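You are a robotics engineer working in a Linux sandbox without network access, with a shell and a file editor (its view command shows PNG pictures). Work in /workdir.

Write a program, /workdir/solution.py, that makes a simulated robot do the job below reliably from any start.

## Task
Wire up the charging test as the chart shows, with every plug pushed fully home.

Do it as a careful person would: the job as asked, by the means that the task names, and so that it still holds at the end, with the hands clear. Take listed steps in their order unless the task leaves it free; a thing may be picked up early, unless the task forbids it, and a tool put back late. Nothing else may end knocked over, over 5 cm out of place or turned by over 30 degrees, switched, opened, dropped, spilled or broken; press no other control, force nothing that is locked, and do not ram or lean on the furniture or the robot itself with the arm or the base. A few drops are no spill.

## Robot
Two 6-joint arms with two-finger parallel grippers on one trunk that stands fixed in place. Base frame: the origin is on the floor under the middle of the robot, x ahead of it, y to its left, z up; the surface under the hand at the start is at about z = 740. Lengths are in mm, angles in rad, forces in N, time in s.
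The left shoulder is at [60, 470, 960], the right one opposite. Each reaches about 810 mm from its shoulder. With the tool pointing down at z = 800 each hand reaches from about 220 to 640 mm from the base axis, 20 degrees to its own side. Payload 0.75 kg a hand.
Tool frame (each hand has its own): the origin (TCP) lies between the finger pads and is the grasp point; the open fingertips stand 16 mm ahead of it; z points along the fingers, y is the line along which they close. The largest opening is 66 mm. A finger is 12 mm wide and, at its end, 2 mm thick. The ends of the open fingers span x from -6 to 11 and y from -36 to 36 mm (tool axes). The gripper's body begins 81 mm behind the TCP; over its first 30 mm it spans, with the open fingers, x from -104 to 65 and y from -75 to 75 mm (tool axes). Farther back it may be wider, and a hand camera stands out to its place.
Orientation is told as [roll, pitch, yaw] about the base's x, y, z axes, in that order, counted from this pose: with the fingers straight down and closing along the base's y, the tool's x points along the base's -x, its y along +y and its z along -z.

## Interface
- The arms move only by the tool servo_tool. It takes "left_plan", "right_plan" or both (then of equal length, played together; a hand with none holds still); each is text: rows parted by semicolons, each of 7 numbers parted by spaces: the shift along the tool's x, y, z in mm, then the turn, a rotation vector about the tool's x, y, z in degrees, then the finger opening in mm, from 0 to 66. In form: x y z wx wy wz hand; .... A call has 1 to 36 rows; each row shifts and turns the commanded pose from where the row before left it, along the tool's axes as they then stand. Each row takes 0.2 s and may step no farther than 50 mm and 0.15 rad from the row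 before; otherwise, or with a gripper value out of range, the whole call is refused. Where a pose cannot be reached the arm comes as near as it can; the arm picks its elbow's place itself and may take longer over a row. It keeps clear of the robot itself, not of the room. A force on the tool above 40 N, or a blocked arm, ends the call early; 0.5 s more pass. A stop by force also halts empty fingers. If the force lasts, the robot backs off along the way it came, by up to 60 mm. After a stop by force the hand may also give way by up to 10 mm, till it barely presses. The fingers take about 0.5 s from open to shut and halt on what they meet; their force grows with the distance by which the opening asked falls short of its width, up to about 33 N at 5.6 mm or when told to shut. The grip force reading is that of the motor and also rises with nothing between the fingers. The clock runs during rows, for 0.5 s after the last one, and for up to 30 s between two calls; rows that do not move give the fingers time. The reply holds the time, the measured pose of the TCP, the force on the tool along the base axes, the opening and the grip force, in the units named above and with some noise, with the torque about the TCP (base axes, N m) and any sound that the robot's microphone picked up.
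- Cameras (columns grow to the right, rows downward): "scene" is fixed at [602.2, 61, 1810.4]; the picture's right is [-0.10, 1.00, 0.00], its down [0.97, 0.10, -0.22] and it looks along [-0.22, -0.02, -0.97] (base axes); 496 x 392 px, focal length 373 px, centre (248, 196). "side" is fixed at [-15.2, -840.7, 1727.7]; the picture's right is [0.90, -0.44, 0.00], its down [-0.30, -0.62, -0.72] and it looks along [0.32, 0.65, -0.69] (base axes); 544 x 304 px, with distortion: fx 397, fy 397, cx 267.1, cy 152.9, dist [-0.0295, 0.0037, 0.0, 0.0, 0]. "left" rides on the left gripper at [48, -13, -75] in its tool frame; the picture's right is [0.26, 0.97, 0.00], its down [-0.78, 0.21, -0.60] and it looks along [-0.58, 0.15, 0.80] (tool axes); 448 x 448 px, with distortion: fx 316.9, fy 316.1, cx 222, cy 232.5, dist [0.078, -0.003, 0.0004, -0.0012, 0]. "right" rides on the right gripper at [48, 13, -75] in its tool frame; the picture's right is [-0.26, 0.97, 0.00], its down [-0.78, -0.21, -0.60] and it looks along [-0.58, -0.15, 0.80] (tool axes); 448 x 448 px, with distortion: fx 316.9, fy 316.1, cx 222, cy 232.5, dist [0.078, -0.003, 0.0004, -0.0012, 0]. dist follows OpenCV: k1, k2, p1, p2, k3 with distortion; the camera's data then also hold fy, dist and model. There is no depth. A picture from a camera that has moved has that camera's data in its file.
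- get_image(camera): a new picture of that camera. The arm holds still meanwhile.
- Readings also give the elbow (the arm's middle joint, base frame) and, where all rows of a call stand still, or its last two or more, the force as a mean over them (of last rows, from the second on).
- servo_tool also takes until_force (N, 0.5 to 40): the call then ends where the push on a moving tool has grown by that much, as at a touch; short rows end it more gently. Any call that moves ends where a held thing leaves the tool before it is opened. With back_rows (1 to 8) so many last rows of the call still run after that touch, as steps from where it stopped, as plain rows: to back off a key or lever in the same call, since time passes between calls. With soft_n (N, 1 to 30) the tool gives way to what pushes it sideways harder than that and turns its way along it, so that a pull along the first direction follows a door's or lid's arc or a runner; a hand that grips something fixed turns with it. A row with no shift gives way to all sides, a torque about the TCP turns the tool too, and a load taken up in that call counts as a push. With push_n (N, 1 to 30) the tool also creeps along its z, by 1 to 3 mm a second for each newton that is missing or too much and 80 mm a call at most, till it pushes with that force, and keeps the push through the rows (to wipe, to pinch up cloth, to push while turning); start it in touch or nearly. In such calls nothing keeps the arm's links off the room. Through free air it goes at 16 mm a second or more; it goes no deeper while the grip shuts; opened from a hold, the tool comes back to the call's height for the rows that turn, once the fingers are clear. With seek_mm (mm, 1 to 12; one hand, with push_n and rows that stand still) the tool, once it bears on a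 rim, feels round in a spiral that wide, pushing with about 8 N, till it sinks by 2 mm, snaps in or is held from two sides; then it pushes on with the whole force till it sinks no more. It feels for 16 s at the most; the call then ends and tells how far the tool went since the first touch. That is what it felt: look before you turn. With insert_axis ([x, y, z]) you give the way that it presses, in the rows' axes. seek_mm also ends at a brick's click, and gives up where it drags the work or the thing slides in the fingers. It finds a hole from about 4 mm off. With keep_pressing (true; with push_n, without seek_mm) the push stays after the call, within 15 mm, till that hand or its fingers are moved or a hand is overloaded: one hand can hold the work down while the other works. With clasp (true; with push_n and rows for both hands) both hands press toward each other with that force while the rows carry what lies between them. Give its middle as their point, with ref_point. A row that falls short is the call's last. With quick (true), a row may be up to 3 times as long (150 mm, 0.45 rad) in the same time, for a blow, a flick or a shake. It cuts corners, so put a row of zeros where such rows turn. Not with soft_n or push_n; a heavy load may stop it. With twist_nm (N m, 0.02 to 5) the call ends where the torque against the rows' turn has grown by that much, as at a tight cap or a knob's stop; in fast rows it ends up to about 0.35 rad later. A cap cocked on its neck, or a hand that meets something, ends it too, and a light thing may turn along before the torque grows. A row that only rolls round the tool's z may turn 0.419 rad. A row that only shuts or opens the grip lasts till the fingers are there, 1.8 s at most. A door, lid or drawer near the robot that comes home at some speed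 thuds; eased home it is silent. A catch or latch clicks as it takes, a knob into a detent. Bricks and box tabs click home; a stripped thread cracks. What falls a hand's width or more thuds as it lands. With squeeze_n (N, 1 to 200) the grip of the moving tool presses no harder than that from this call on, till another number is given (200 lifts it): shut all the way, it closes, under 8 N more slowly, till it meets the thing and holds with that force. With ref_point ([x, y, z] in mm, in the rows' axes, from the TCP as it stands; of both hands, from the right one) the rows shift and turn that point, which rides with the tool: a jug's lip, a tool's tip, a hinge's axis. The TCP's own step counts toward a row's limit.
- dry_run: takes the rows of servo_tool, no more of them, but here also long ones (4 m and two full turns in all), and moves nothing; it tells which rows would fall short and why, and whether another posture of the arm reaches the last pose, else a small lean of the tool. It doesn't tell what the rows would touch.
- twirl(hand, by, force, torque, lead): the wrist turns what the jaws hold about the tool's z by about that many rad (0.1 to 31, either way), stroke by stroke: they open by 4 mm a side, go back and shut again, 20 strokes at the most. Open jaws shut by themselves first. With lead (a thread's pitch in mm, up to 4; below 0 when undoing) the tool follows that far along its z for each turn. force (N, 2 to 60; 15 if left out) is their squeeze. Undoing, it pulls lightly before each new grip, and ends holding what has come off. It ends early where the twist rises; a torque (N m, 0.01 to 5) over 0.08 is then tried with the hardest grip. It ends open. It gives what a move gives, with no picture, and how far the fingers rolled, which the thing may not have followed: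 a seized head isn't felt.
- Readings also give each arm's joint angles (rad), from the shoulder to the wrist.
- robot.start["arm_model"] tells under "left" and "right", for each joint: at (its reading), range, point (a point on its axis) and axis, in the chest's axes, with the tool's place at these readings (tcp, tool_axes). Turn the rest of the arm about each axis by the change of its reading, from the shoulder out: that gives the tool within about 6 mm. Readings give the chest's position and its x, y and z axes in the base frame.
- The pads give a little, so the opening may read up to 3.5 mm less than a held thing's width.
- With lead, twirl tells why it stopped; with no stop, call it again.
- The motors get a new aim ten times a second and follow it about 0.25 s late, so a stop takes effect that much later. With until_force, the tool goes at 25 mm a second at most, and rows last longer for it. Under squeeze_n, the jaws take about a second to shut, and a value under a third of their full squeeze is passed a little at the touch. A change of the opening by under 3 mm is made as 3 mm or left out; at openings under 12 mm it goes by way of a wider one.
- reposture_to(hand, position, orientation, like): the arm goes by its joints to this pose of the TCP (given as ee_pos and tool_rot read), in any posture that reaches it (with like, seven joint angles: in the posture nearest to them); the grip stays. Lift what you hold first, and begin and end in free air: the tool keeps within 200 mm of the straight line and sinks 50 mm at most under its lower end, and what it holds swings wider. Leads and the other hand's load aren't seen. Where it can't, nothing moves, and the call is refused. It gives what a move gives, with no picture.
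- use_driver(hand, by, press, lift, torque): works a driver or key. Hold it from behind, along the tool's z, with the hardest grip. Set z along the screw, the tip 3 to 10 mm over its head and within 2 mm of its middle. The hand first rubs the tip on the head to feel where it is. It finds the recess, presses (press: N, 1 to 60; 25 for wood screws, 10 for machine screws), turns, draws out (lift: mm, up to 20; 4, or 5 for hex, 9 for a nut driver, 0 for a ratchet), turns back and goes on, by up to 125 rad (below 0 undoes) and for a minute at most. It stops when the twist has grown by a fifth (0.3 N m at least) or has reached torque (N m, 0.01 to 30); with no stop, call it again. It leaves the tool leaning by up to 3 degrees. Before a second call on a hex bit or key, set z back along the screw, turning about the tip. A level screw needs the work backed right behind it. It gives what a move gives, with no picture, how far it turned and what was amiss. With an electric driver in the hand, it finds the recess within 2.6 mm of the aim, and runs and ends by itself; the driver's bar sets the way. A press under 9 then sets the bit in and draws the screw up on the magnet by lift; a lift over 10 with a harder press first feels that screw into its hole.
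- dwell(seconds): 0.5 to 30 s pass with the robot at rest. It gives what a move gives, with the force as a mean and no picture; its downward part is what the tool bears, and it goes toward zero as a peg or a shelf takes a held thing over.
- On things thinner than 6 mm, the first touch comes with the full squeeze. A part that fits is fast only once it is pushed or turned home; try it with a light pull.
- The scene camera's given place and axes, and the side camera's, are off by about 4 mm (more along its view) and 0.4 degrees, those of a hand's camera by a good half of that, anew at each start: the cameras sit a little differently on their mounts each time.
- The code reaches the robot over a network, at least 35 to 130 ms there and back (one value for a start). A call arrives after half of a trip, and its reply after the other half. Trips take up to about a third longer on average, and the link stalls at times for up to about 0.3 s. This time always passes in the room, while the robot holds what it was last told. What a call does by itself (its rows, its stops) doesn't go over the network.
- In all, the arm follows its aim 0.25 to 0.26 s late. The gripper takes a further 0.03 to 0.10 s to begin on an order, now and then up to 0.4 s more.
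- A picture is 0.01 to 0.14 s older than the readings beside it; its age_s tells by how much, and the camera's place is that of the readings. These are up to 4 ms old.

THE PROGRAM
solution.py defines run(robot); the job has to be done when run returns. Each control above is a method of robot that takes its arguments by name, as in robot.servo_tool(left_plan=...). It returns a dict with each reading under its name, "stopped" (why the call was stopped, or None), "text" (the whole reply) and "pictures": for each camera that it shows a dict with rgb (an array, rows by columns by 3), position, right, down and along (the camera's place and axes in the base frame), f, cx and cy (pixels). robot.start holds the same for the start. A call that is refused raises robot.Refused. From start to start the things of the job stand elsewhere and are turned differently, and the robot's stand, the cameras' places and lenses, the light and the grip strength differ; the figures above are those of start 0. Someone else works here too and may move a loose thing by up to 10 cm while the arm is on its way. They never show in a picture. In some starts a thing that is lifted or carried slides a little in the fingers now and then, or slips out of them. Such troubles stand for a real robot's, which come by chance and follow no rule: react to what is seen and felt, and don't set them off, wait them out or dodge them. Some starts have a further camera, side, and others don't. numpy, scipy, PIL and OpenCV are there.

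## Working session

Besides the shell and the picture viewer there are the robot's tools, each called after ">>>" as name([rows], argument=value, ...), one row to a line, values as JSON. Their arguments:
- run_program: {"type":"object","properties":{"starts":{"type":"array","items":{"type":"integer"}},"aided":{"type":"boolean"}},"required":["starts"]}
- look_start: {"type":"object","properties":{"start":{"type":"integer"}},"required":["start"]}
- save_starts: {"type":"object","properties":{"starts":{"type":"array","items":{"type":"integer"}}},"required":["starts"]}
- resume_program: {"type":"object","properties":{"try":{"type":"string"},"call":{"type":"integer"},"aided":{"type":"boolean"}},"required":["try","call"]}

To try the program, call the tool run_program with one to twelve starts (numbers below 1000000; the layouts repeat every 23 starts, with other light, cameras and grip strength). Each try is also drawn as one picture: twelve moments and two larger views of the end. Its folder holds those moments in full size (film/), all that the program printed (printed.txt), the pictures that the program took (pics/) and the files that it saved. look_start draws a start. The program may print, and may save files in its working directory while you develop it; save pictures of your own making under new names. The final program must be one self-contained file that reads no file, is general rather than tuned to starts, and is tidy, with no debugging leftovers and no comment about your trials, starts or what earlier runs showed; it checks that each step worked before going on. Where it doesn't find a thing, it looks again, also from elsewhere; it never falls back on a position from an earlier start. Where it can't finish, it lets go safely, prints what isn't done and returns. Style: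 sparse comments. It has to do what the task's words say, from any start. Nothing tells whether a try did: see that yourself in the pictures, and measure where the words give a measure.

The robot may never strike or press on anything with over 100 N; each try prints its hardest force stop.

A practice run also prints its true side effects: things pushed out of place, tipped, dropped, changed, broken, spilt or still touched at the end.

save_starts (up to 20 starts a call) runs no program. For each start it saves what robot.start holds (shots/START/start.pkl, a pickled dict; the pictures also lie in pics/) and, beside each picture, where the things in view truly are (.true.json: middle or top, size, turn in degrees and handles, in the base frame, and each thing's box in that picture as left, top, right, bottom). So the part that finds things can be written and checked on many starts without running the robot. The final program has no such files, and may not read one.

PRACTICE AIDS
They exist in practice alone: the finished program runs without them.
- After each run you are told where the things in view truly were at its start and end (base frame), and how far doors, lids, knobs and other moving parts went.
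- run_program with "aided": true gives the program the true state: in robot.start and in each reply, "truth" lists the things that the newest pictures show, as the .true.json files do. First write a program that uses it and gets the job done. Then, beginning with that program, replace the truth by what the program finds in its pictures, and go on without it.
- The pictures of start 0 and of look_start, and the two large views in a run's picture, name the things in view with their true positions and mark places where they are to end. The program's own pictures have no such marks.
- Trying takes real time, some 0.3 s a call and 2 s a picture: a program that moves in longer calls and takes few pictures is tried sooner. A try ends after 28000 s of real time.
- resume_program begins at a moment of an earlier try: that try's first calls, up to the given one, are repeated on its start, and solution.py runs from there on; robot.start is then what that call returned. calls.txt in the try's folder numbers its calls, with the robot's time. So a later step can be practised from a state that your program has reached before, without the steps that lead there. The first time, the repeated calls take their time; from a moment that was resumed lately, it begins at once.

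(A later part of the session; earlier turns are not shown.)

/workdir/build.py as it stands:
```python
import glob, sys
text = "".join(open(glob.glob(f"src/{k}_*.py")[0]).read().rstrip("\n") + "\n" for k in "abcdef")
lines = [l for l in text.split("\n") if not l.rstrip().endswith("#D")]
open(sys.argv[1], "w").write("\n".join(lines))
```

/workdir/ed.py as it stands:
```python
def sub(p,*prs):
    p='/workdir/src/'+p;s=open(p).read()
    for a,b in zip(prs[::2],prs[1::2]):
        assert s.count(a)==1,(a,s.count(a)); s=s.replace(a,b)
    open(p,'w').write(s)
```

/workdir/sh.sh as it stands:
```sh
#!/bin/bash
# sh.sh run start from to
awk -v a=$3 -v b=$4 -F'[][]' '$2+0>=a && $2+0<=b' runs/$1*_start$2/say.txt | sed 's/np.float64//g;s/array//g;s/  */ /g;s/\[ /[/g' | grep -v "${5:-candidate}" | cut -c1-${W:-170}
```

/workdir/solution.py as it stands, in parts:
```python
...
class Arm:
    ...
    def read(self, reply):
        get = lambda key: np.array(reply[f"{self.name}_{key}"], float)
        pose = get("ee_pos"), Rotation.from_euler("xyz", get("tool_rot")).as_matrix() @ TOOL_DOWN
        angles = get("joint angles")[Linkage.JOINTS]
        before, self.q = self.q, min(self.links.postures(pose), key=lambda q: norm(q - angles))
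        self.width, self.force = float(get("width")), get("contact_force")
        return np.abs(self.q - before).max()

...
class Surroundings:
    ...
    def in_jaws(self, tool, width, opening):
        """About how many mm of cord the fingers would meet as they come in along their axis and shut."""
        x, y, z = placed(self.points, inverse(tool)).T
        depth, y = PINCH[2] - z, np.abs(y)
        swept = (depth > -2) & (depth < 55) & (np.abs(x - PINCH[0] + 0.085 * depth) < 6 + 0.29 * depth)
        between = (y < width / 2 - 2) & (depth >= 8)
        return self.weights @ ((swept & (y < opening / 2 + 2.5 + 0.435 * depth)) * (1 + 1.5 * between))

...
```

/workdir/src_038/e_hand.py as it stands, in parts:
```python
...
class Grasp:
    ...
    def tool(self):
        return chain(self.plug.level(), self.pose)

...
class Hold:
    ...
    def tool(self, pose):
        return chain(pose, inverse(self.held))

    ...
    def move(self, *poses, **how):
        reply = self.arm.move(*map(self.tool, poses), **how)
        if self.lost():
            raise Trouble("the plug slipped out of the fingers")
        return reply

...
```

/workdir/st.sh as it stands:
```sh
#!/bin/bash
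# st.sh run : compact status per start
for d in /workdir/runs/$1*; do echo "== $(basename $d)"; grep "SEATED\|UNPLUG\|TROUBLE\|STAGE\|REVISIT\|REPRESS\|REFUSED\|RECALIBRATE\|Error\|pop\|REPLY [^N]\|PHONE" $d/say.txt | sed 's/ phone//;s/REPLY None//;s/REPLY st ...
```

>>> run_program(starts=[48803,2024,3107,5555,9090,31416,271827,500008])

```text
start 48803: the program ran to its end; ended at 921 s after 625 calls; force stops 0; side effects: none; picture: runs/039_start48803/film.png
truly, at the start (base frame, mm): charging lead middle [424.0, 293.0, 742.0]; wide plug middle [520.0, 330.0, 744.0], turned -100.0 degrees; narrow plug middle [502.0, 227.0, 744.0], turned -100.0 degrees; charging lead middle [365.0, 37.0, 742.0]; wide plug middle [422.0, 115.0, 744.0], turned -61.0 degrees; narrow plug middle [472.0, 23.0, 744.0], turned -61.0 degrees; charging lead middle [317.0, -97.0, 742.0]; wide plug middle [380.0, -16.0, 744.0], turned -68.0 degrees; narrow plug middle [421.0, -112.0, 744.0], turned -71.0 degrees; charging lead middle [343.0, -403.0, 742.0]; wide plug middle [440.0, -369.0, 744.0], turned -102.0 degrees; narrow plug middle [419.0, -471.0, 744.0], turned -102.0 degrees; power lead middle [310.0, -205.0, 742.0]; round plug middle [401.0, -152.0, 745.0], turned -87.0 degrees; round plug middle [399.0, -256.0, 745.0], turned -91.0 degrees; cased phone middle [611.0, 113.0, 776.0], turned -90.0 degrees
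truly, at the end (base frame, mm): charging lead middle [455.0, 58.0, 758.0]; wide plug middle [526.0, 31.0, 776.0], turned -90.0 degrees; narrow plug middle [527.0, 114.0, 776.0], turned -90.0 degrees; charging lead middle [451.0, -145.0, 765.0]; wide plug middle [527.0, -50.0, 776.0], turned -90.0 degrees; narrow plug middle [527.0, -248.0, 776.0], turned -91.0 degrees; charging lead middle [464.0, 103.0, 761.0]; wide plug middle [526.0, -10.0, 776.0], turned -91.0 degrees; narrow plug middle [527.0, 206.0, 776.0], turned -90.0 degrees; charging lead middle [440.0, -327.0, 758.0]; wide plug middle [527.0, -288.0, 776.0], turned -90.0 degrees; narrow plug middle [527.0, -368.0, 776.0], turned -90.0 degrees; power lead middle [438.0, -128.0, 758.0]; round plug middle [527.0, -90.0, 776.0], turned -89.0 degrees; round plug middle [527.0, -170.0, 776.0], turned -90.0 degrees; speaker cover middle [518.0, 550.0, 754.0], turned -90.0 degrees
HUB IN: snapped home
SUPPLY OUT: snapped home
METER OUT: snapped home
Setback: the plug cannot be made out in the fingers
YELLOW phone: snapped home
METER IN: snapped home
HUB 3: snapped home
GREEN phone: snapped home
HUB 1: snapped home
HUB 2: snapped home
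RED phone: snapped home

start 2024: the program ran to its end; ended at 711 s after 492 calls; force stops 0; side effects: none; picture: runs/039_start2024/film.png
truly, at the start (base frame, mm): charging lead middle [366.0, 351.0, 742.0]; wide plug middle [466.0, 376.0, 744.0], turned -106.0 degrees; narrow plug middle [437.0, 277.0, 744.0], turned -106.0 degrees; charging lead middle [367.0, -25.0, 742.0]; wide plug middle [398.0, 66.0, 744.0], turned -56.0 degrees; narrow plug middle [477.0, -9.0, 744.0], turned -54.0 degrees; charging lead middle [376.0, -16.0, 743.0]; wide plug middle [466.0, 36.0, 744.0], turned -92.0 degrees; narrow plug middle [463.0, -69.0, 744.0], turned -88.0 degrees; charging lead middle [274.0, -347.0, 741.0]; wide plug middle [336.0, -265.0, 744.0], turned -68.0 degrees; narrow plug middle [376.0, -361.0, 744.0], turned -68.0 degrees; power lead middle [357.0, -157.0, 742.0]; round plug middle [457.0, -130.0, 745.0], turned -105.0 degrees; round plug middle [431.0, -230.0, 745.0], turned -105.0 degrees; cased phone middle [611.0, 163.0, 776.0], turned -90.0 degrees
truly, at the end (base frame, mm): charging lead middle [461.0, 147.0, 765.0]; wide plug middle [526.0, 40.0, 776.0], turned -90.0 degrees; narrow plug middle [527.0, 255.0, 776.0], turned -90.0 degrees; charging lead middle [458.0, 142.0, 759.0]; wide plug middle [526.0, 80.0, 776.0], turned -91.0 degrees; narrow plug middle [527.0, 163.0, 776.0], turned -90.0 degrees; charging lead middle [451.0, -99.0, 764.0]; wide plug middle [526.0, 0.0, 775.0], turned -89.0 degrees; narrow plug middle [527.0, -198.0, 776.0], turned -90.0 degrees; charging lead middle [440.0, -279.0, 758.0]; wide plug middle [526.0, -238.0, 776.0], turned -90.0 degrees; narrow plug middle [527.0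, -318.0, 776.0], turned -89.0 degrees; power lead middle [439.0, -81.0, 758.0]; round plug middle [527.0, -40.0, 776.0], turned -89.0 degrees; round plug middle [527.0, -120.0, 776.0], turned -89.0 degrees; speaker cover middle [518.0, 600.0, 754.0], turned -90.0 degrees
HUB IN: snapped home
SUPPLY OUT: snapped home
METER OUT: snapped home
YELLOW phone: snapped home
HUB 3: snapped home
METER IN: snapped home
HUB 1: snapped home
GREEN phone: snapped home
RED phone: snapped home
HUB 2: snapped home

start 3107: the program ran to its end; ended at 864 s after 589 calls; force stops 0; side effects: none; picture: runs/039_start3107/film.png
truly, at the start (base frame, mm): charging lead middle [308.0, 303.0, 743.0]; wide plug middle [409.0, 324.0, 744.0], turned -109.0 degrees; narrow plug middle [375.0, 225.0, 745.0], turned -109.0 degrees; charging lead middle [371.0, 202.0, 742.0]; wide plug middle [466.0, 242.0, 744.0], turned -98.0 degrees; narrow plug middle [452.0, 139.0, 744.0], turned -98.0 degrees; charging lead middle [326.0, 53.0, 742.0]; wide plug middle [429.0, 55.0, 744.0], turned -119.0 degrees; narrow plug middle [378.0, -36.0, 744.0], turned -119.0 degrees; charging lead middle [295.0, -452.0, 742.0]; wide plug middle [352.0, -366.0, 744.0], turned -64.0 degrees; narrow plug middle [398.0, -460.0, 744.0], turned -64.0 degrees; power lead middle [299.0, -252.0, 742.0]; round plug middle [350.0, -162.0, 745.0], turned -59.0 degrees; round plug middle [403.0, -252.0, 745.0], turned -59.0 degrees; cased phone middle [561.0, 113.0, 776.0], turned -90.0 degrees
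truly, at the end (base frame, mm): charging lead middle [410.0, 101.0, 765.0]; wide plug middle [477.0, -10.0, 776.0], turned -90.0 degrees; narrow plug middle [476.0, 205.0, 776.0], turned -90.0 degrees; charging lead middle [408.0, 92.0, 759.0]; wide plug middle [476.0, 30.0, 776.0], turned -90.0 degrees; narrow plug middle [477.0, 113.0, 776.0], turned -90.0 degrees; charging lead middle [401.0, -150.0, 766.0]; wide plug middle [476.0, -50.0, 776.0], turned -90.0 degrees; narrow plug middle [477.0, -248.0, 776.0], turned -90.0 degrees; charging lead middle [389.0, -329.0, 761.0]; wide plug middle [476.0, -288.0, 777.0], turned -90.0 degrees; narrow plug middle [477.0, -368.0, 776.0], turned -90.0 degrees; power lead middle [389.0, -130.0, 758.0]; round plug middle [477.0, -90.0, 776.0], turned -89.0 degrees; round plug middle [477.0, -170.0, 776.0], turned -89.0 degrees; speaker cover middle [468.0, 550.0, 754.0], turned -90.0 degrees
HUB IN: snapped home
SUPPLY OUT: snapped home
METER IN: snapped home
HUB 3: snapped home
YELLOW phone: snapped home
METER OUT: snapped home
HUB 1: snapped home
Setback: no plug was found that can be taken
HUB 1: taking the plug out to lay its lead anew
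HUB 1: snapped home
GREEN phone: snapped home
HUB 2: snapped home
RED phone: snapped home

start 5555: the program ran to its end; ended at 680 s after 479 calls; force stops 0; side effects: none; picture: runs/039_start5555/film.png
truly, at the start (base frame, mm): charging lead middle [282.0, 290.0, 742.0]; wide plug middle [385.0, 279.0, 744.0], turned -127.0 degrees; narrow plug middle [322.0, 195.0, 744.0], turned -127.0 degrees; charging lead middle [334.0, 116.0, 742.0]; wide plug middle [436.0, 104.0, 744.0], turned -128.0 degrees; narrow plug middle [373.0, 22.0, 744.0], turned -127.0 degrees; charging lead middle [276.0, -92.0, 742.0]; wide plug middle [359.0, -32.0, 744.0], turned -85.0 degrees; narrow plug middle [369.0, -135.0, 744.0], turned -85.0 degrees; charging lead middle [284.0, -332.0, 742.0]; wide plug middle [356.0, -258.0, 744.0], turned -75.0 degrees; narrow plug middle [383.0, -359.0, 744.0], turned -75.0 degrees; power lead middle [267.0, -168.0, 743.0]; round plug middle [327.0, -83.0, 745.0], turned -65.0 degrees; round plug middle [370.0, -177.0, 745.0], turned -66.0 degrees; cased phone middle [561.0, -368.0, 776.0], turned -90.0 degrees
truly, at the end (base frame, mm): charging lead middle [410.0, 100.0, 766.0]; wide plug middle [476.0, -9.0, 776.0], turned -91.0 degrees; narrow plug middle [477.0, 206.0, 776.0], turned -90.0 degrees; charging lead middle [407.0, 94.0, 759.0]; wide plug middle [476.0, 31.0, 776.0], turned -91.0 degrees; narrow plug middle [477.0, 114.0, 775.0], turned -90.0 degrees; charging lead middle [402.0, -148.0, 764.0]; wide plug middle [476.0, -50.0, 776.0], turned -89.0 degrees; narrow plug middle [477.0, -248.0, 776.0], turned -90.0 degrees; charging lead middle [390.0, -327.0, 758.0]; wide plug middle [477.0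, -288.0, 776.0], turned -90.0 degrees; narrow plug middle [477.0, -368.0, 776.0], turned -90.0 degrees; power lead middle [389.0, -130.0, 757.0]; round plug middle [477.0, -90.0, 776.0], turned -89.0 degrees; round plug middle [477.0, -170.0, 776.0], turned -90.0 degrees; cased phone middle [561.0, -368.0, 776.0], turned -90.0 degrees
METER OUT: snapped home
YELLOW phone: snapped home
HUB IN: snapped home
SUPPLY OUT: snapped home
HUB 3: snapped home
METER IN: snapped home
HUB 1: snapped home
GREEN phone: snapped home
HUB 2: snapped home
RED phone: snapped home

start 9090: the program ran to its end; ended at 752 s after 501 calls; force stops 0; side effects: none; picture: runs/039_start9090/film.png
truly, at the start (base frame, mm): charging lead middle [377.0, 403.0, 742.0]; wide plug middle [479.0, 414.0, 744.0], turned -115.0 degrees; narrow plug middle [436.0, 320.0, 744.0], turned -115.0 degrees; charging lead middle [342.0, 177.0, 742.0]; wide plug middle [421.0, 244.0, 744.0], turned -80.0 degrees; narrow plug middle [438.0, 142.0, 744.0], turned -80.0 degrees; charging lead middle [322.0, 142.0, 743.0]; wide plug middle [418.0, 182.0, 744.0], turned -100.0 degrees; narrow plug middle [401.0, 77.0, 744.0], turned -96.0 degrees; charging lead middle [278.0, -171.0, 743.0]; wide plug middle [372.0, -128.0, 744.0], turned -96.0 degrees; narrow plug middle [360.0, -232.0, 744.0], turned -97.0 degrees; power lead middle [320.0, -108.0, 742.0]; round plug middle [414.0, -66.0, 745.0], turned -96.0 degrees; round plug middle [403.0, -170.0, 745.0], turned -96.0 degrees; cased phone middle [561.0, 305.0, 776.0], turned -90.0 degrees
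truly, at the end (base frame, mm): charging lead middle [409.0, 199.0, 766.0]; wide plug middle [476.0, 91.0, 776.0], turned -91.0 degrees; narrow plug middle [476.0, 305.0, 776.0], turned -89.0 degrees; charging lead middle [406.0, 190.0, 759.0]; wide plug middle [476.0, 131.0, 776.0], turned -91.0 degrees; narrow plug middle [477.0, 214.0, 776.0], turned -90.0 degrees; charging lead middle [401.0, -48.0, 766.0]; wide plug middle [476.0, 50.0, 776.0], turned -90.0 degrees; narrow plug middle [477.0, -148.0, 776.0], turned -91.0 degrees; charging lead middle [390.0, -229.0, 759.0]; wide plug middle [476.0, -188.0, 776.0], turned -90.0 degrees; narrow plug middle [477.0, -268.0, 776.0], turned -90.0 degrees; power lead middle [389.0, -30.0, 758.0]; round plug middle [477.0, 10.0, 776.0], turned -89.0 degrees; round plug middle [476.0, -70.0, 777.0], turned -89.0 degrees; cased phone middle [561.0, 305.0, 776.0], turned -90.0 degrees
truly, parts that move: blue return box left inner wall turns from 90 (shut) to 0 (open) degrees: 0 at the start, 0 to 0 on the way, 0 at the end
METER OUT: snapped home
YELLOW phone: snapped home
HUB IN: snapped home
SUPPLY OUT: snapped home
HUB 3: snapped home
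METER IN: snapped home
HUB 1: snapped home
GREEN phone: snapped home
HUB 2: snapped home
RED phone: snapped home

start 31416: the program ran to its end; ended at 763 s after 524 calls; force stops 0; side effects: none; picture: runs/039_start31416/film.png
truly, at the start (base frame, mm): charging lead middle [311.0, 390.0, 742.0]; wide plug middle [394.0, 452.0, 744.0], turned -84.0 degrees; narrow plug middle [405.0, 349.0, 744.0], turned -84.0 degrees; charging lead middle [285.0, 273.0, 743.0]; wide plug middle [335.0, 364.0, 745.0], turned -60.0 degrees; narrow plug middle [388.0, 274.0, 744.0], turned -60.0 degrees; charging lead middle [274.0, 36.0, 742.0]; wide plug middle [317.0, 127.0, 744.0], turned -57.0 degrees; narrow plug middle [378.0, 43.0, 744.0], turned -55.0 degrees; charging lead middle [336.0, -155.0, 742.0]; wide plug middle [386.0, -65.0, 744.0], turned -60.0 degrees; narrow plug middle [438.0, -155.0, 744.0], turned -60.0 degrees; power lead middle [251.0, -65.0, 743.0]; round plug middle [344.0, -14.0, 746.0], turned -89.0 degrees; round plug middle [338.0, -118.0, 746.0], turned -91.0 degrees; cased phone middle [561.0, -218.0, 776.0], turned -90.0 degrees
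truly, at the end (base frame, mm): charging lead middle [411.0, 247.0, 764.0]; wide plug middle [476.0, 140.0, 776.0], turned -91.0 degrees; narrow plug middle [477.0, 355.0, 776.0], turned -90.0 degrees; charging lead middle [405.0, 236.0, 759.0]; wide plug middle [476.0, 180.0, 776.0], turned -91.0 degrees; narrow plug middle [477.0, 263.0, 776.0], turned -90.0 degrees; charging lead middle [403.0, 1.0, 761.0]; wide plug middle [476.0, 100.0, 776.0], turned -90.0 degrees; narrow plug middle [477.0, -98.0, 776.0], turned -91.0 degrees; charging lead middle [390.0, -179.0, 758.0]; wide plug middle [476.0, -138.0, 776.0], turned -90.0 degrees; narrow plug middle [477.0, -219.0, 776.0], turned -90.0 degrees; power lead middle [389.0, 21.0, 758.0]; round plug middle [477.0, 60.0, 776.0], turned -91.0 degrees; round plug middle [477.0, -20.0, 776.0], turned -90.0 degrees; blue return box left inner wall middle [373.0, -603.0, 741.0], turned to 0.0 degrees (shut 90.0, open 0.0)
truly, parts that move: blue return box left inner wall turns from 90 (shut) to 0 (open) degrees: 0 at the start, 0 to 0 on the way, 0 at the end
METER OUT: snapped home
YELLOW phone: snapped home
METER IN: snapped home
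HUB 3: snapped home
HUB 1: snapped home
GREEN phone: snapped home
RED phone: snapped home
HUB 2: snapped home
HUB IN: snapped home
SUPPLY OUT: snapped home

start 271827: the program ran to its end; ended at 710 s after 499 calls; force stops 0; side effects: none; picture: runs/039_start271827/film.png
truly, at the start (base frame, mm): charging lead middle [306.0, 300.0, 742.0]; wide plug middle [398.0, 346.0, 744.0], turned -94.0 degrees; narrow plug middle [391.0, 242.0, 744.0], turned -94.0 degrees; charging lead middle [228.0, 157.0, 742.0]; wide plug middle [316.0, 211.0, 744.0], turned -89.0 degrees; narrow plug middle [318.0, 107.0, 744.0], turned -89.0 degrees; charging lead middle [273.0, -55.0, 742.0]; wide plug middle [370.0, -19.0, 744.0], turned -101.0 degrees; narrow plug middle [351.0, -122.0, 744.0], turned -101.0 degrees; charging lead middle [256.0, -455.0, 742.0]; wide plug middle [309.0, -366.0, 744.0], turned -62.0 degrees; narrow plug middle [359.0, -458.0, 744.0], turned -62.0 degrees; power lead middle [269.0, -207.0, 742.0]; round plug middle [368.0, -177.0, 745.0], turned -103.0 degrees; round plug middle [345.0, -278.0, 745.0], turned -103.0 degrees; cased phone middle [511.0, 113.0, 776.0], turned -90.0 degrees
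truly, at the end (base frame, mm): charging lead middle [356.0, 89.0, 759.0]; wide plug middle [426.0, 30.0, 776.0], turned -90.0 degrees; narrow plug middle [427.0, 113.0, 776.0], turned -90.0 degrees; charging lead middle [359.0, 99.0, 768.0]; wide plug middle [426.0, -10.0, 776.0], turned -90.0 degrees; narrow plug middle [427.0, 205.0, 776.0], turned -90.0 degrees; charging lead middle [352.0, -150.0, 764.0]; wide plug middle [426.0, -50.0, 776.0], turned -90.0 degrees; narrow plug middle [427.0, -248.0, 776.0], turned -90.0 degrees; charging lead middle [339.0, -330.0, 761.0]; wide plug middle [427.0, -288.0, 776.0], turned -90.0 degrees; narrow plug middle [426.0, -368.0, 776.0], turned -90.0 degrees; power lead middle [339.0, -128.0, 758.0]; round plug middle [427.0, -90.0, 776.0], turned -90.0 degrees; round plug middle [427.0, -170.0, 776.0], turned -90.0 degrees; speaker cover middle [418.0, 550.0, 754.0], turned -90.0 degrees
HUB IN: snapped home
SUPPLY OUT: snapped home
YELLOW phone: snapped home
METER OUT: snapped home
HUB 1: snapped home
GREEN phone: snapped home
METER IN: snapped home
HUB 3: snapped home
HUB 2: snapped home
RED phone: snapped home

start 500008: the program ran to its end; ended at 699 s after 493 calls; force stops 0; side effects: none; picture: runs/039_start500008/film.png
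truly, at the start (base frame, mm): charging lead middle [358.0, 90.0, 742.0]; wide plug middle [401.0, 183.0, 744.0], turned -55.0 degrees; narrow plug middle [460.0, 98.0, 744.0], turned -55.0 degrees; charging lead middle [315.0, 70.0, 743.0]; wide plug middle [399.0, 127.0, 744.0], turned -84.0 degrees; narrow plug middle [409.0, 24.0, 744.0], turned -84.0 degrees; charging lead middle [280.0, -89.0, 742.0]; wide plug middle [323.0, 4.0, 744.0], turned -56.0 degrees; narrow plug middle [382.0, -82.0, 744.0], turned -56.0 degrees; charging lead middle [260.0, -344.0, 742.0]; wide plug middle [362.0, -331.0, 744.0], turned -113.0 degrees; narrow plug middle [321.0, -426.0, 744.0], turned -113.0 degrees; power lead middle [319.0, -211.0, 742.0]; round plug middle [419.0, -183.0, 745.0], turned -105.0 degrees; round plug middle [393.0, -284.0, 745.0], turned -105.0 degrees; cased phone middle [561.0, -368.0, 776.0], turned -90.0 degrees
truly, at the end (base frame, mm): charging lead middle [409.0, 98.0, 770.0]; wide plug middle [476.0, -9.0, 776.0], turned -91.0 degrees; narrow plug middle [477.0, 205.0, 776.0], turned -90.0 degrees; charging lead middle [400.0, 87.0, 765.0]; wide plug middle [476.0, 30.0, 776.0], turned -91.0 degrees; narrow plug middle [477.0, 113.0, 776.0], turned -89.0 degrees; charging lead middle [402.0, -149.0, 764.0]; wide plug middle [476.0, -50.0, 776.0], turned -89.0 degrees; narrow plug middle [477.0, -248.0, 776.0], turned -90.0 degrees; charging lead middle [390.0, -328.0, 758.0]; wide plug middle [476.0, -288.0, 776.0], turned -90.0 degrees; narrow plug middle [477.0, -368.0, 776.0], turned -90.0 degrees; power lead middle [389.0, -132.0, 757.0]; round plug middle [477.0, -90.0, 776.0], turned -89.0 degrees; round plug middle [477.0,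 -170.0, 776.0], turned -89.0 degrees; speaker cover middle [468.0, 550.0, 754.0], turned -90.0 degrees
HUB IN: snapped home
SUPPLY OUT: snapped home
METER OUT: snapped home
YELLOW phone: snapped home
HUB 1: snapped home
GREEN phone: snapped home
HUB 3: snapped home
METER IN: snapped home
HUB 2: snapped home
RED phone: snapped home
```

```bash
cd /workdir; ./st.sh 039; n=$(grep TROUBLE runs/039_start48803/say.txt | tr -d '[' | cut -d']' -f1); W=150 ./sh.sh 039 48803 $((n-32)) $((n+30)) "candidate\|absorb\|lined\|option\|gap\|stations"; echo; n=$(grep TROUBLE runs/039_start3107/say.txt | tr -d '[' | cut -d']' -f1); W=150 ./sh.sh 039 3107 $((n-2)) $((n+25)) "absorb\|lined\|gap\|stations\|candidate"
```

```text
== 039_start2024
[13] PHONE 3 [64] +HUB IN [101] +SUPPLY OUT [155] +METER OUT [198] +YELLOW [255] +HUB 3 [290] +METER IN [345] +HUB 1 [385] +GREEN [440] +RED [474] +HUB 2 
taps 10
== 039_start271827
[66] +HUB IN [101] +SUPPLY OUT [156] +YELLOW [194] +METER OUT [260] +HUB 1 [300] +GREEN [355] +METER IN [390] +HUB 3 [445] +HUB 2 [481] +RED 
taps 11
== 039_start3107
[63] +HUB IN [102] +SUPPLY OUT [159] +METER IN [196] +HUB 3 [251] REPRESS YELLOW 0 [267] +YELLOW [308] +METER OUT [361] +HUB 1 [368] TROUBLE no plug was found that can be taken [385] UNPLUG HUB 1 [395]  ['heard: pop'] [425] +HUB 1 [474] +GREEN [532] +HUB 2 [571] +RED 
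taps 11
== 039_start31416
[61] +METER OUT [100] +YELLOW [186] +METER IN [222] +HUB 3 [277] +HUB 1 [316] +GREEN [376] +RED [412] +HUB 2 [468] +HUB IN [508] +SUPPLY OUT 
taps 13
== 039_start48803
[65] +HUB IN [101] +SUPPLY OUT [159] +METER OUT [201] TROUBLE the plug cannot be made out in the fingers [216] PHONE 3 [265] +YELLOW [325] +METER IN [378] +HUB 3 [436] +GREEN [471] +HUB 1 [528] +HUB 2 [537] STAGE [605] +RED 
taps 12
== 039_start500008
[66] +HUB IN [106] +SUPPLY OUT [159] +METER OUT [195] +YELLOW [251] +HUB 1 [290] +GREEN [345] +HUB 3 [380] +METER IN [435] +HUB 2 [475] +RED 
taps 10
== 039_start5555
[63] +METER OUT [100] +YELLOW [151] +HUB IN [188] +SUPPLY OUT [245] +HUB 3 [278] +METER IN [330] +HUB 1 [368] +GREEN [423] +HUB 2 [463] +RED 
taps 10
== 039_start9090
[66] +METER OUT [102] +YELLOW [157] +HUB IN [196] +SUPPLY OUT [249] +HUB 3 [286] +METER IN [341] +HUB 1 [390] +GREEN [446] +HUB 2 [485] +RED 
taps 11
[174] at miss 1.7 share 0.80 [0.03 -0.24 0.23 -0.45 -0.15 -0.32] [0.57 0.33 1.48 -0.08 -0.28 0.21] [-5.7 -2. 10.5]
[175] width 12.2 13.0
[176] hand 0.94 [-0.15 -0.27 0.79 -0.51 0.33 -0.38] w 12.2
[185] hand 1.00 [0.11 0.02 0.18 0.09 -0.39 -0.04] w 11.8
[187] hand 1.00 [-0.07 0.03 -0.06 -0. -0.78 -0.01] w 11.8
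[189] touch 2 [1.48 -1.39 -0.32] [-4. -1.9 1.6]
[190] touch 4.5 [3.62 -0.09 -0.08] [-6.9 -0.7 5.5]
[190] tap aim [0. -0.65 0.4 ]
[191] press 10 [4.09 -0.89 0.37] [-14.6 0.8 2.4]
[192] press 15 [5.61 -0.76 1.11] [-18. 1.5 4. ]
[193] press 19 [5.67 -1.14 1.04] [-22.7 0.3 2.4]
[194] rock 0.06 [6.46 -0.72 0.71] [-12.6 3.6 -5.7] [4. -0.27 -1.23]
[195] rock 0.12 [7.2 -0.28 0.48] [-12.2 3.4 -4.9] [7.71 -0.1 -1.53]
[196] press 23 [7.48 -0.57 0.56] [-27.9 -0.3 3. ]
[197] press 27 [7.74 -0.72 0.63] [-31.9 1.3 5.4]
[198] press 31 [18.75 -3.49 8.9 ] [-27.5 1.9 0.7]
[201] hand 0.06 [0. 0.14 -0.02 0.01 -0.12 -0.08] w 12.2
[201] turned 0.22 [0.02 0.6 -0.08 -10.52 0.15 -0.7 ]
[201] wide 0.33 [4.26 -0.12 3.26 -10.91 -9.44 -0.94]
[201] TROUBLE the plug cannot be made out in the fingers
[216] PHONE 3 58 -15.428075110443876 -8.572636684081614 24.116440623320496
[227] lead ('METER OUT', 0, 1.0) (([-172., -328.]), -58, (0.78)) cost -39 margin 114
[227] lead (([-21., 381.]), -8, (0.96)) (([-37., 277.]), -12, (0.98)) cost 1 margin 74
[227] lead (([-119., 162.]), 29, (0.86)) (([-67., 71.]), 28, (0.82)) cost 10 margin 65
[227] lead (([-161., 32.]), 22, (0.84)) (([-119., -63.]), 18, (0.89)) cost 10 margin 65
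[227] ===== YELLOW phone [-35.45 -318.35 35.8 ] 0.0 cost 3.1 None [([-172.09, -328.27, 150. ]), ([-66.45, -318.35, 150. ])]
[227] pick right narrow [-172.09 -328.27 3.71] -58 (40, 0, -2, 7, 0) mess 0.0 cost 0.1 out [0. 0. 0.] [0.83 0.17 2.21 2.35 -1.13 -0.85]
[231] above 0.95 True [1.37 -2.7 -0.17 0.85 -1.89 -2.96]

[368] lead ('HUB 1', 0, 1.0) (([-143., -3.]), -58, (0.74)) cost -35 margin 1
[368] lead (([-101., 264.]), 52, (0.92)) (([-168., -13.]), -59, (0.79)) cost 52 margin 1
[368] TROUBLE no plug was found that can be taken
[385] lead ('HUB 1', 0, 1.0) (([-168., -13.]), -57, (0.89)) cost -45 margin 0
[385] lead (([-101., 264.]), 50, (0.85)) (([-143., -2.]), -56, (0.88)) cost 12 margin 0
[385] ===== HUB 1 [-21. 80. 36.] 0.0 cost 20.1 (([-186. , -56.5, 4. ]), -69) [([-130.75, -31.16, 377.5 ]), ([-155.08, -107.83, 377.5 ]), ([-52., 80., 
[385] UNPLUG HUB 1
[393] at miss 0.9 share 0.95 [-0.54 0.38 0.54 -0.27 0.3 -1.1 ] [-0.39 -0.09 0.76 -0. -0.05 0.11] [0.2 -1.2 2.5]
```

```bash
cd /workdir; cp -r src src_039; python3 build.py solution.py; python3 -c "import solution; print('ok')"; python3 lint.py solution.py; wc solution.py; awk 'length>124' solution.py; grep -n "^import\|^from\|print(" solution.py; grep -n -i "trial\|start [0-9]\|layout\|debug\|truth" solution.py; python3 - <<'EOF'
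import ast,builtins,symtable
src=open('/workdir/solution.py').read()
import solution
def walk(t):
    for s in t.get_symbols():
        if s.is_global() and s.is_referenced() and not hasattr(solution,s.get_name()) and not hasattr(builtins,s.get_name()): print('undefined',t.get_name(),s.get_name())
    for c in t.get_children(): walk(c)
walk(symtable.symtable(src,'s','exec'))
for a in ('.how','.fitted','.flat ','.flat)','.marks','.picture ='): print(a, src.count(a))
EOF
tail -45 solution.py; grep -n "mess" solution.py
```

```text
ok
unused def run
  2103  13620 107833 solution.py
6:import collections
7:import functools
8:import itertools
9:import math
11:import cv2
12:import numpy as np
13:from scipy.spatial.transform import Rotation
1910:                print(f"{socket}:", "snapped home" if fast else "looks home, but no snap was heard")
2009:        print(f"{way.grasp.plug.socket}: taking the plug out to lay its lead anew")
2089:                print("Setback:", trouble)
2101:            print("Stopped:", trouble)
2103:        print("Not done: %s to %s" % link)
undefined top link
undefined top socket
undefined top y
undefined top d
undefined top w
undefined top h
undefined top solid
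undefined top a
undefined top b
undefined top u
undefined top self
undefined top shapes
undefined top z
undefined top step
undefined top part
undefined top weight
undefined top g
.how 0
.fitted 0
.flat  0
.flat) 0
.marks 0
.picture = 0
            spot = np.array([min(place[0], -110), place[1], hold.plug.half[2]]), turn(heading(R))
            route = [spot, at_height(spot, LIFT), at_height(spot, place[2])]
            if hold.trail and set(self.link) & self.cell.seated:
                route = hold.trail
            try:
                hold.move(*route[:0:-1], step=15, ramp=3)
                return hold.lay(route[0])
            except Trouble:
                pass
        if hold:
            hold.release()

    def open_links(self):
        return [link for link in CHART if not set(link) <= self.cell.seated]

    def work(self):
        self.calibrate()
        span, setbacks = (), 0
        for _ in range(60):
            if setbacks > 20:
                break
            try:
                self.look_around((240, 200, 275)[setbacks % 3], span)
                if not self.open_links():
                    break
                pops, move = self.cell.pops, self.choose()
                self.fetch(move)
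                begun = move.home and move.landing and self.cell.pops == pops
                span = (SOCKETS[move.socket][1], move.landing.plug.pose[0][1]) if begun else ()
            except (Trouble, self.cell.robot.Refused, np.linalg.LinAlgError) as trouble:
                print("Setback:", trouble)
                span, setbacks = (), setbacks + 1
                self.failures[self.link] += 1
                self.recover()


def run(robot):
    job = Job(robot)
    for step in (job.work, job.recover, *(arm.park for arm in job.cell.arms.values())):
        try:
            step()
        except Exception as trouble:
            print("Stopped:", trouble)
    for link in job.open_links():
        print("Not done: %s to %s" % link)
1319:        self.opening, self.roll, self.style, self.mess = self.width + 2 * space, roll, (tilt, flip, steps), 0.0
1331:        self.mess = surroundings.in_jaws(self.tool(), self.width, self.opening)
1332:        self.cost += 1.5 * self.mess
```

```bash
cd /workdir; cat > /tmp/e5.py <<'EOF'
from ed import sub
sub('e_hand.py',
'''        self.opening, self.roll, self.style, self.mess = self.width + 2 * space, roll, (tilt, flip, steps), 0.0
''','''        self.opening, self.roll, self.style = self.width + 2 * space, roll, (tilt, flip, steps)
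        self.mess = 0.0  #D
''',
'''        self.mess = surroundings.in_jaws(self.tool(), self.width, self.opening)
        self.cost += 1.5 * self.mess
''','''        self.mess = surroundings.in_jaws(self.tool(), self.width, self.opening)  #D
        self.cost += 1.5 * surroundings.in_jaws(self.tool(), self.width, self.opening)
''')
sub('f_job.py',
'''            begun = move.home and move.landing and self.cell.pops == pops''','''            begun = move.home and move.landing and self.cell.pops == pops''')
EOF
PYTHONPATH=. python3 /tmp/e5.py; cp -r src src_040; python3 build.py solution.py; python3 -c "import solution; print('ok')"; python3 lint.py solution.py; grep -c "#D" solution.py; cp solution.py final_040.py; md5sum solution.py; python3 -c "
import random; random.seed(5)
ls=list(range(23)); random.shuffle(ls); ls.append(13)
print([ (lambda n: n-n%23+l)(random.randrange(2000,990000)) for l in ls], ls)"
```

```text
ok
unused def run
0
de10302edc29d173187d6d10423bc77b  solution.py
[192922, 962862, 911591, 804928, 410361, 169359, 800933, 837879, 77424, 147502, 649956, 649433, 468456, 134851, 140662, 3842, 915729, 7581, 221628, 813181, 227941, 175912, 916799, 176584] [21, 13, 9, 20, 18, 10, 4, 12, 6, 3, 22, 5, 15, 2, 17, 1, 7, 14, 0, 16, 11, 8, 19, 13]
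```

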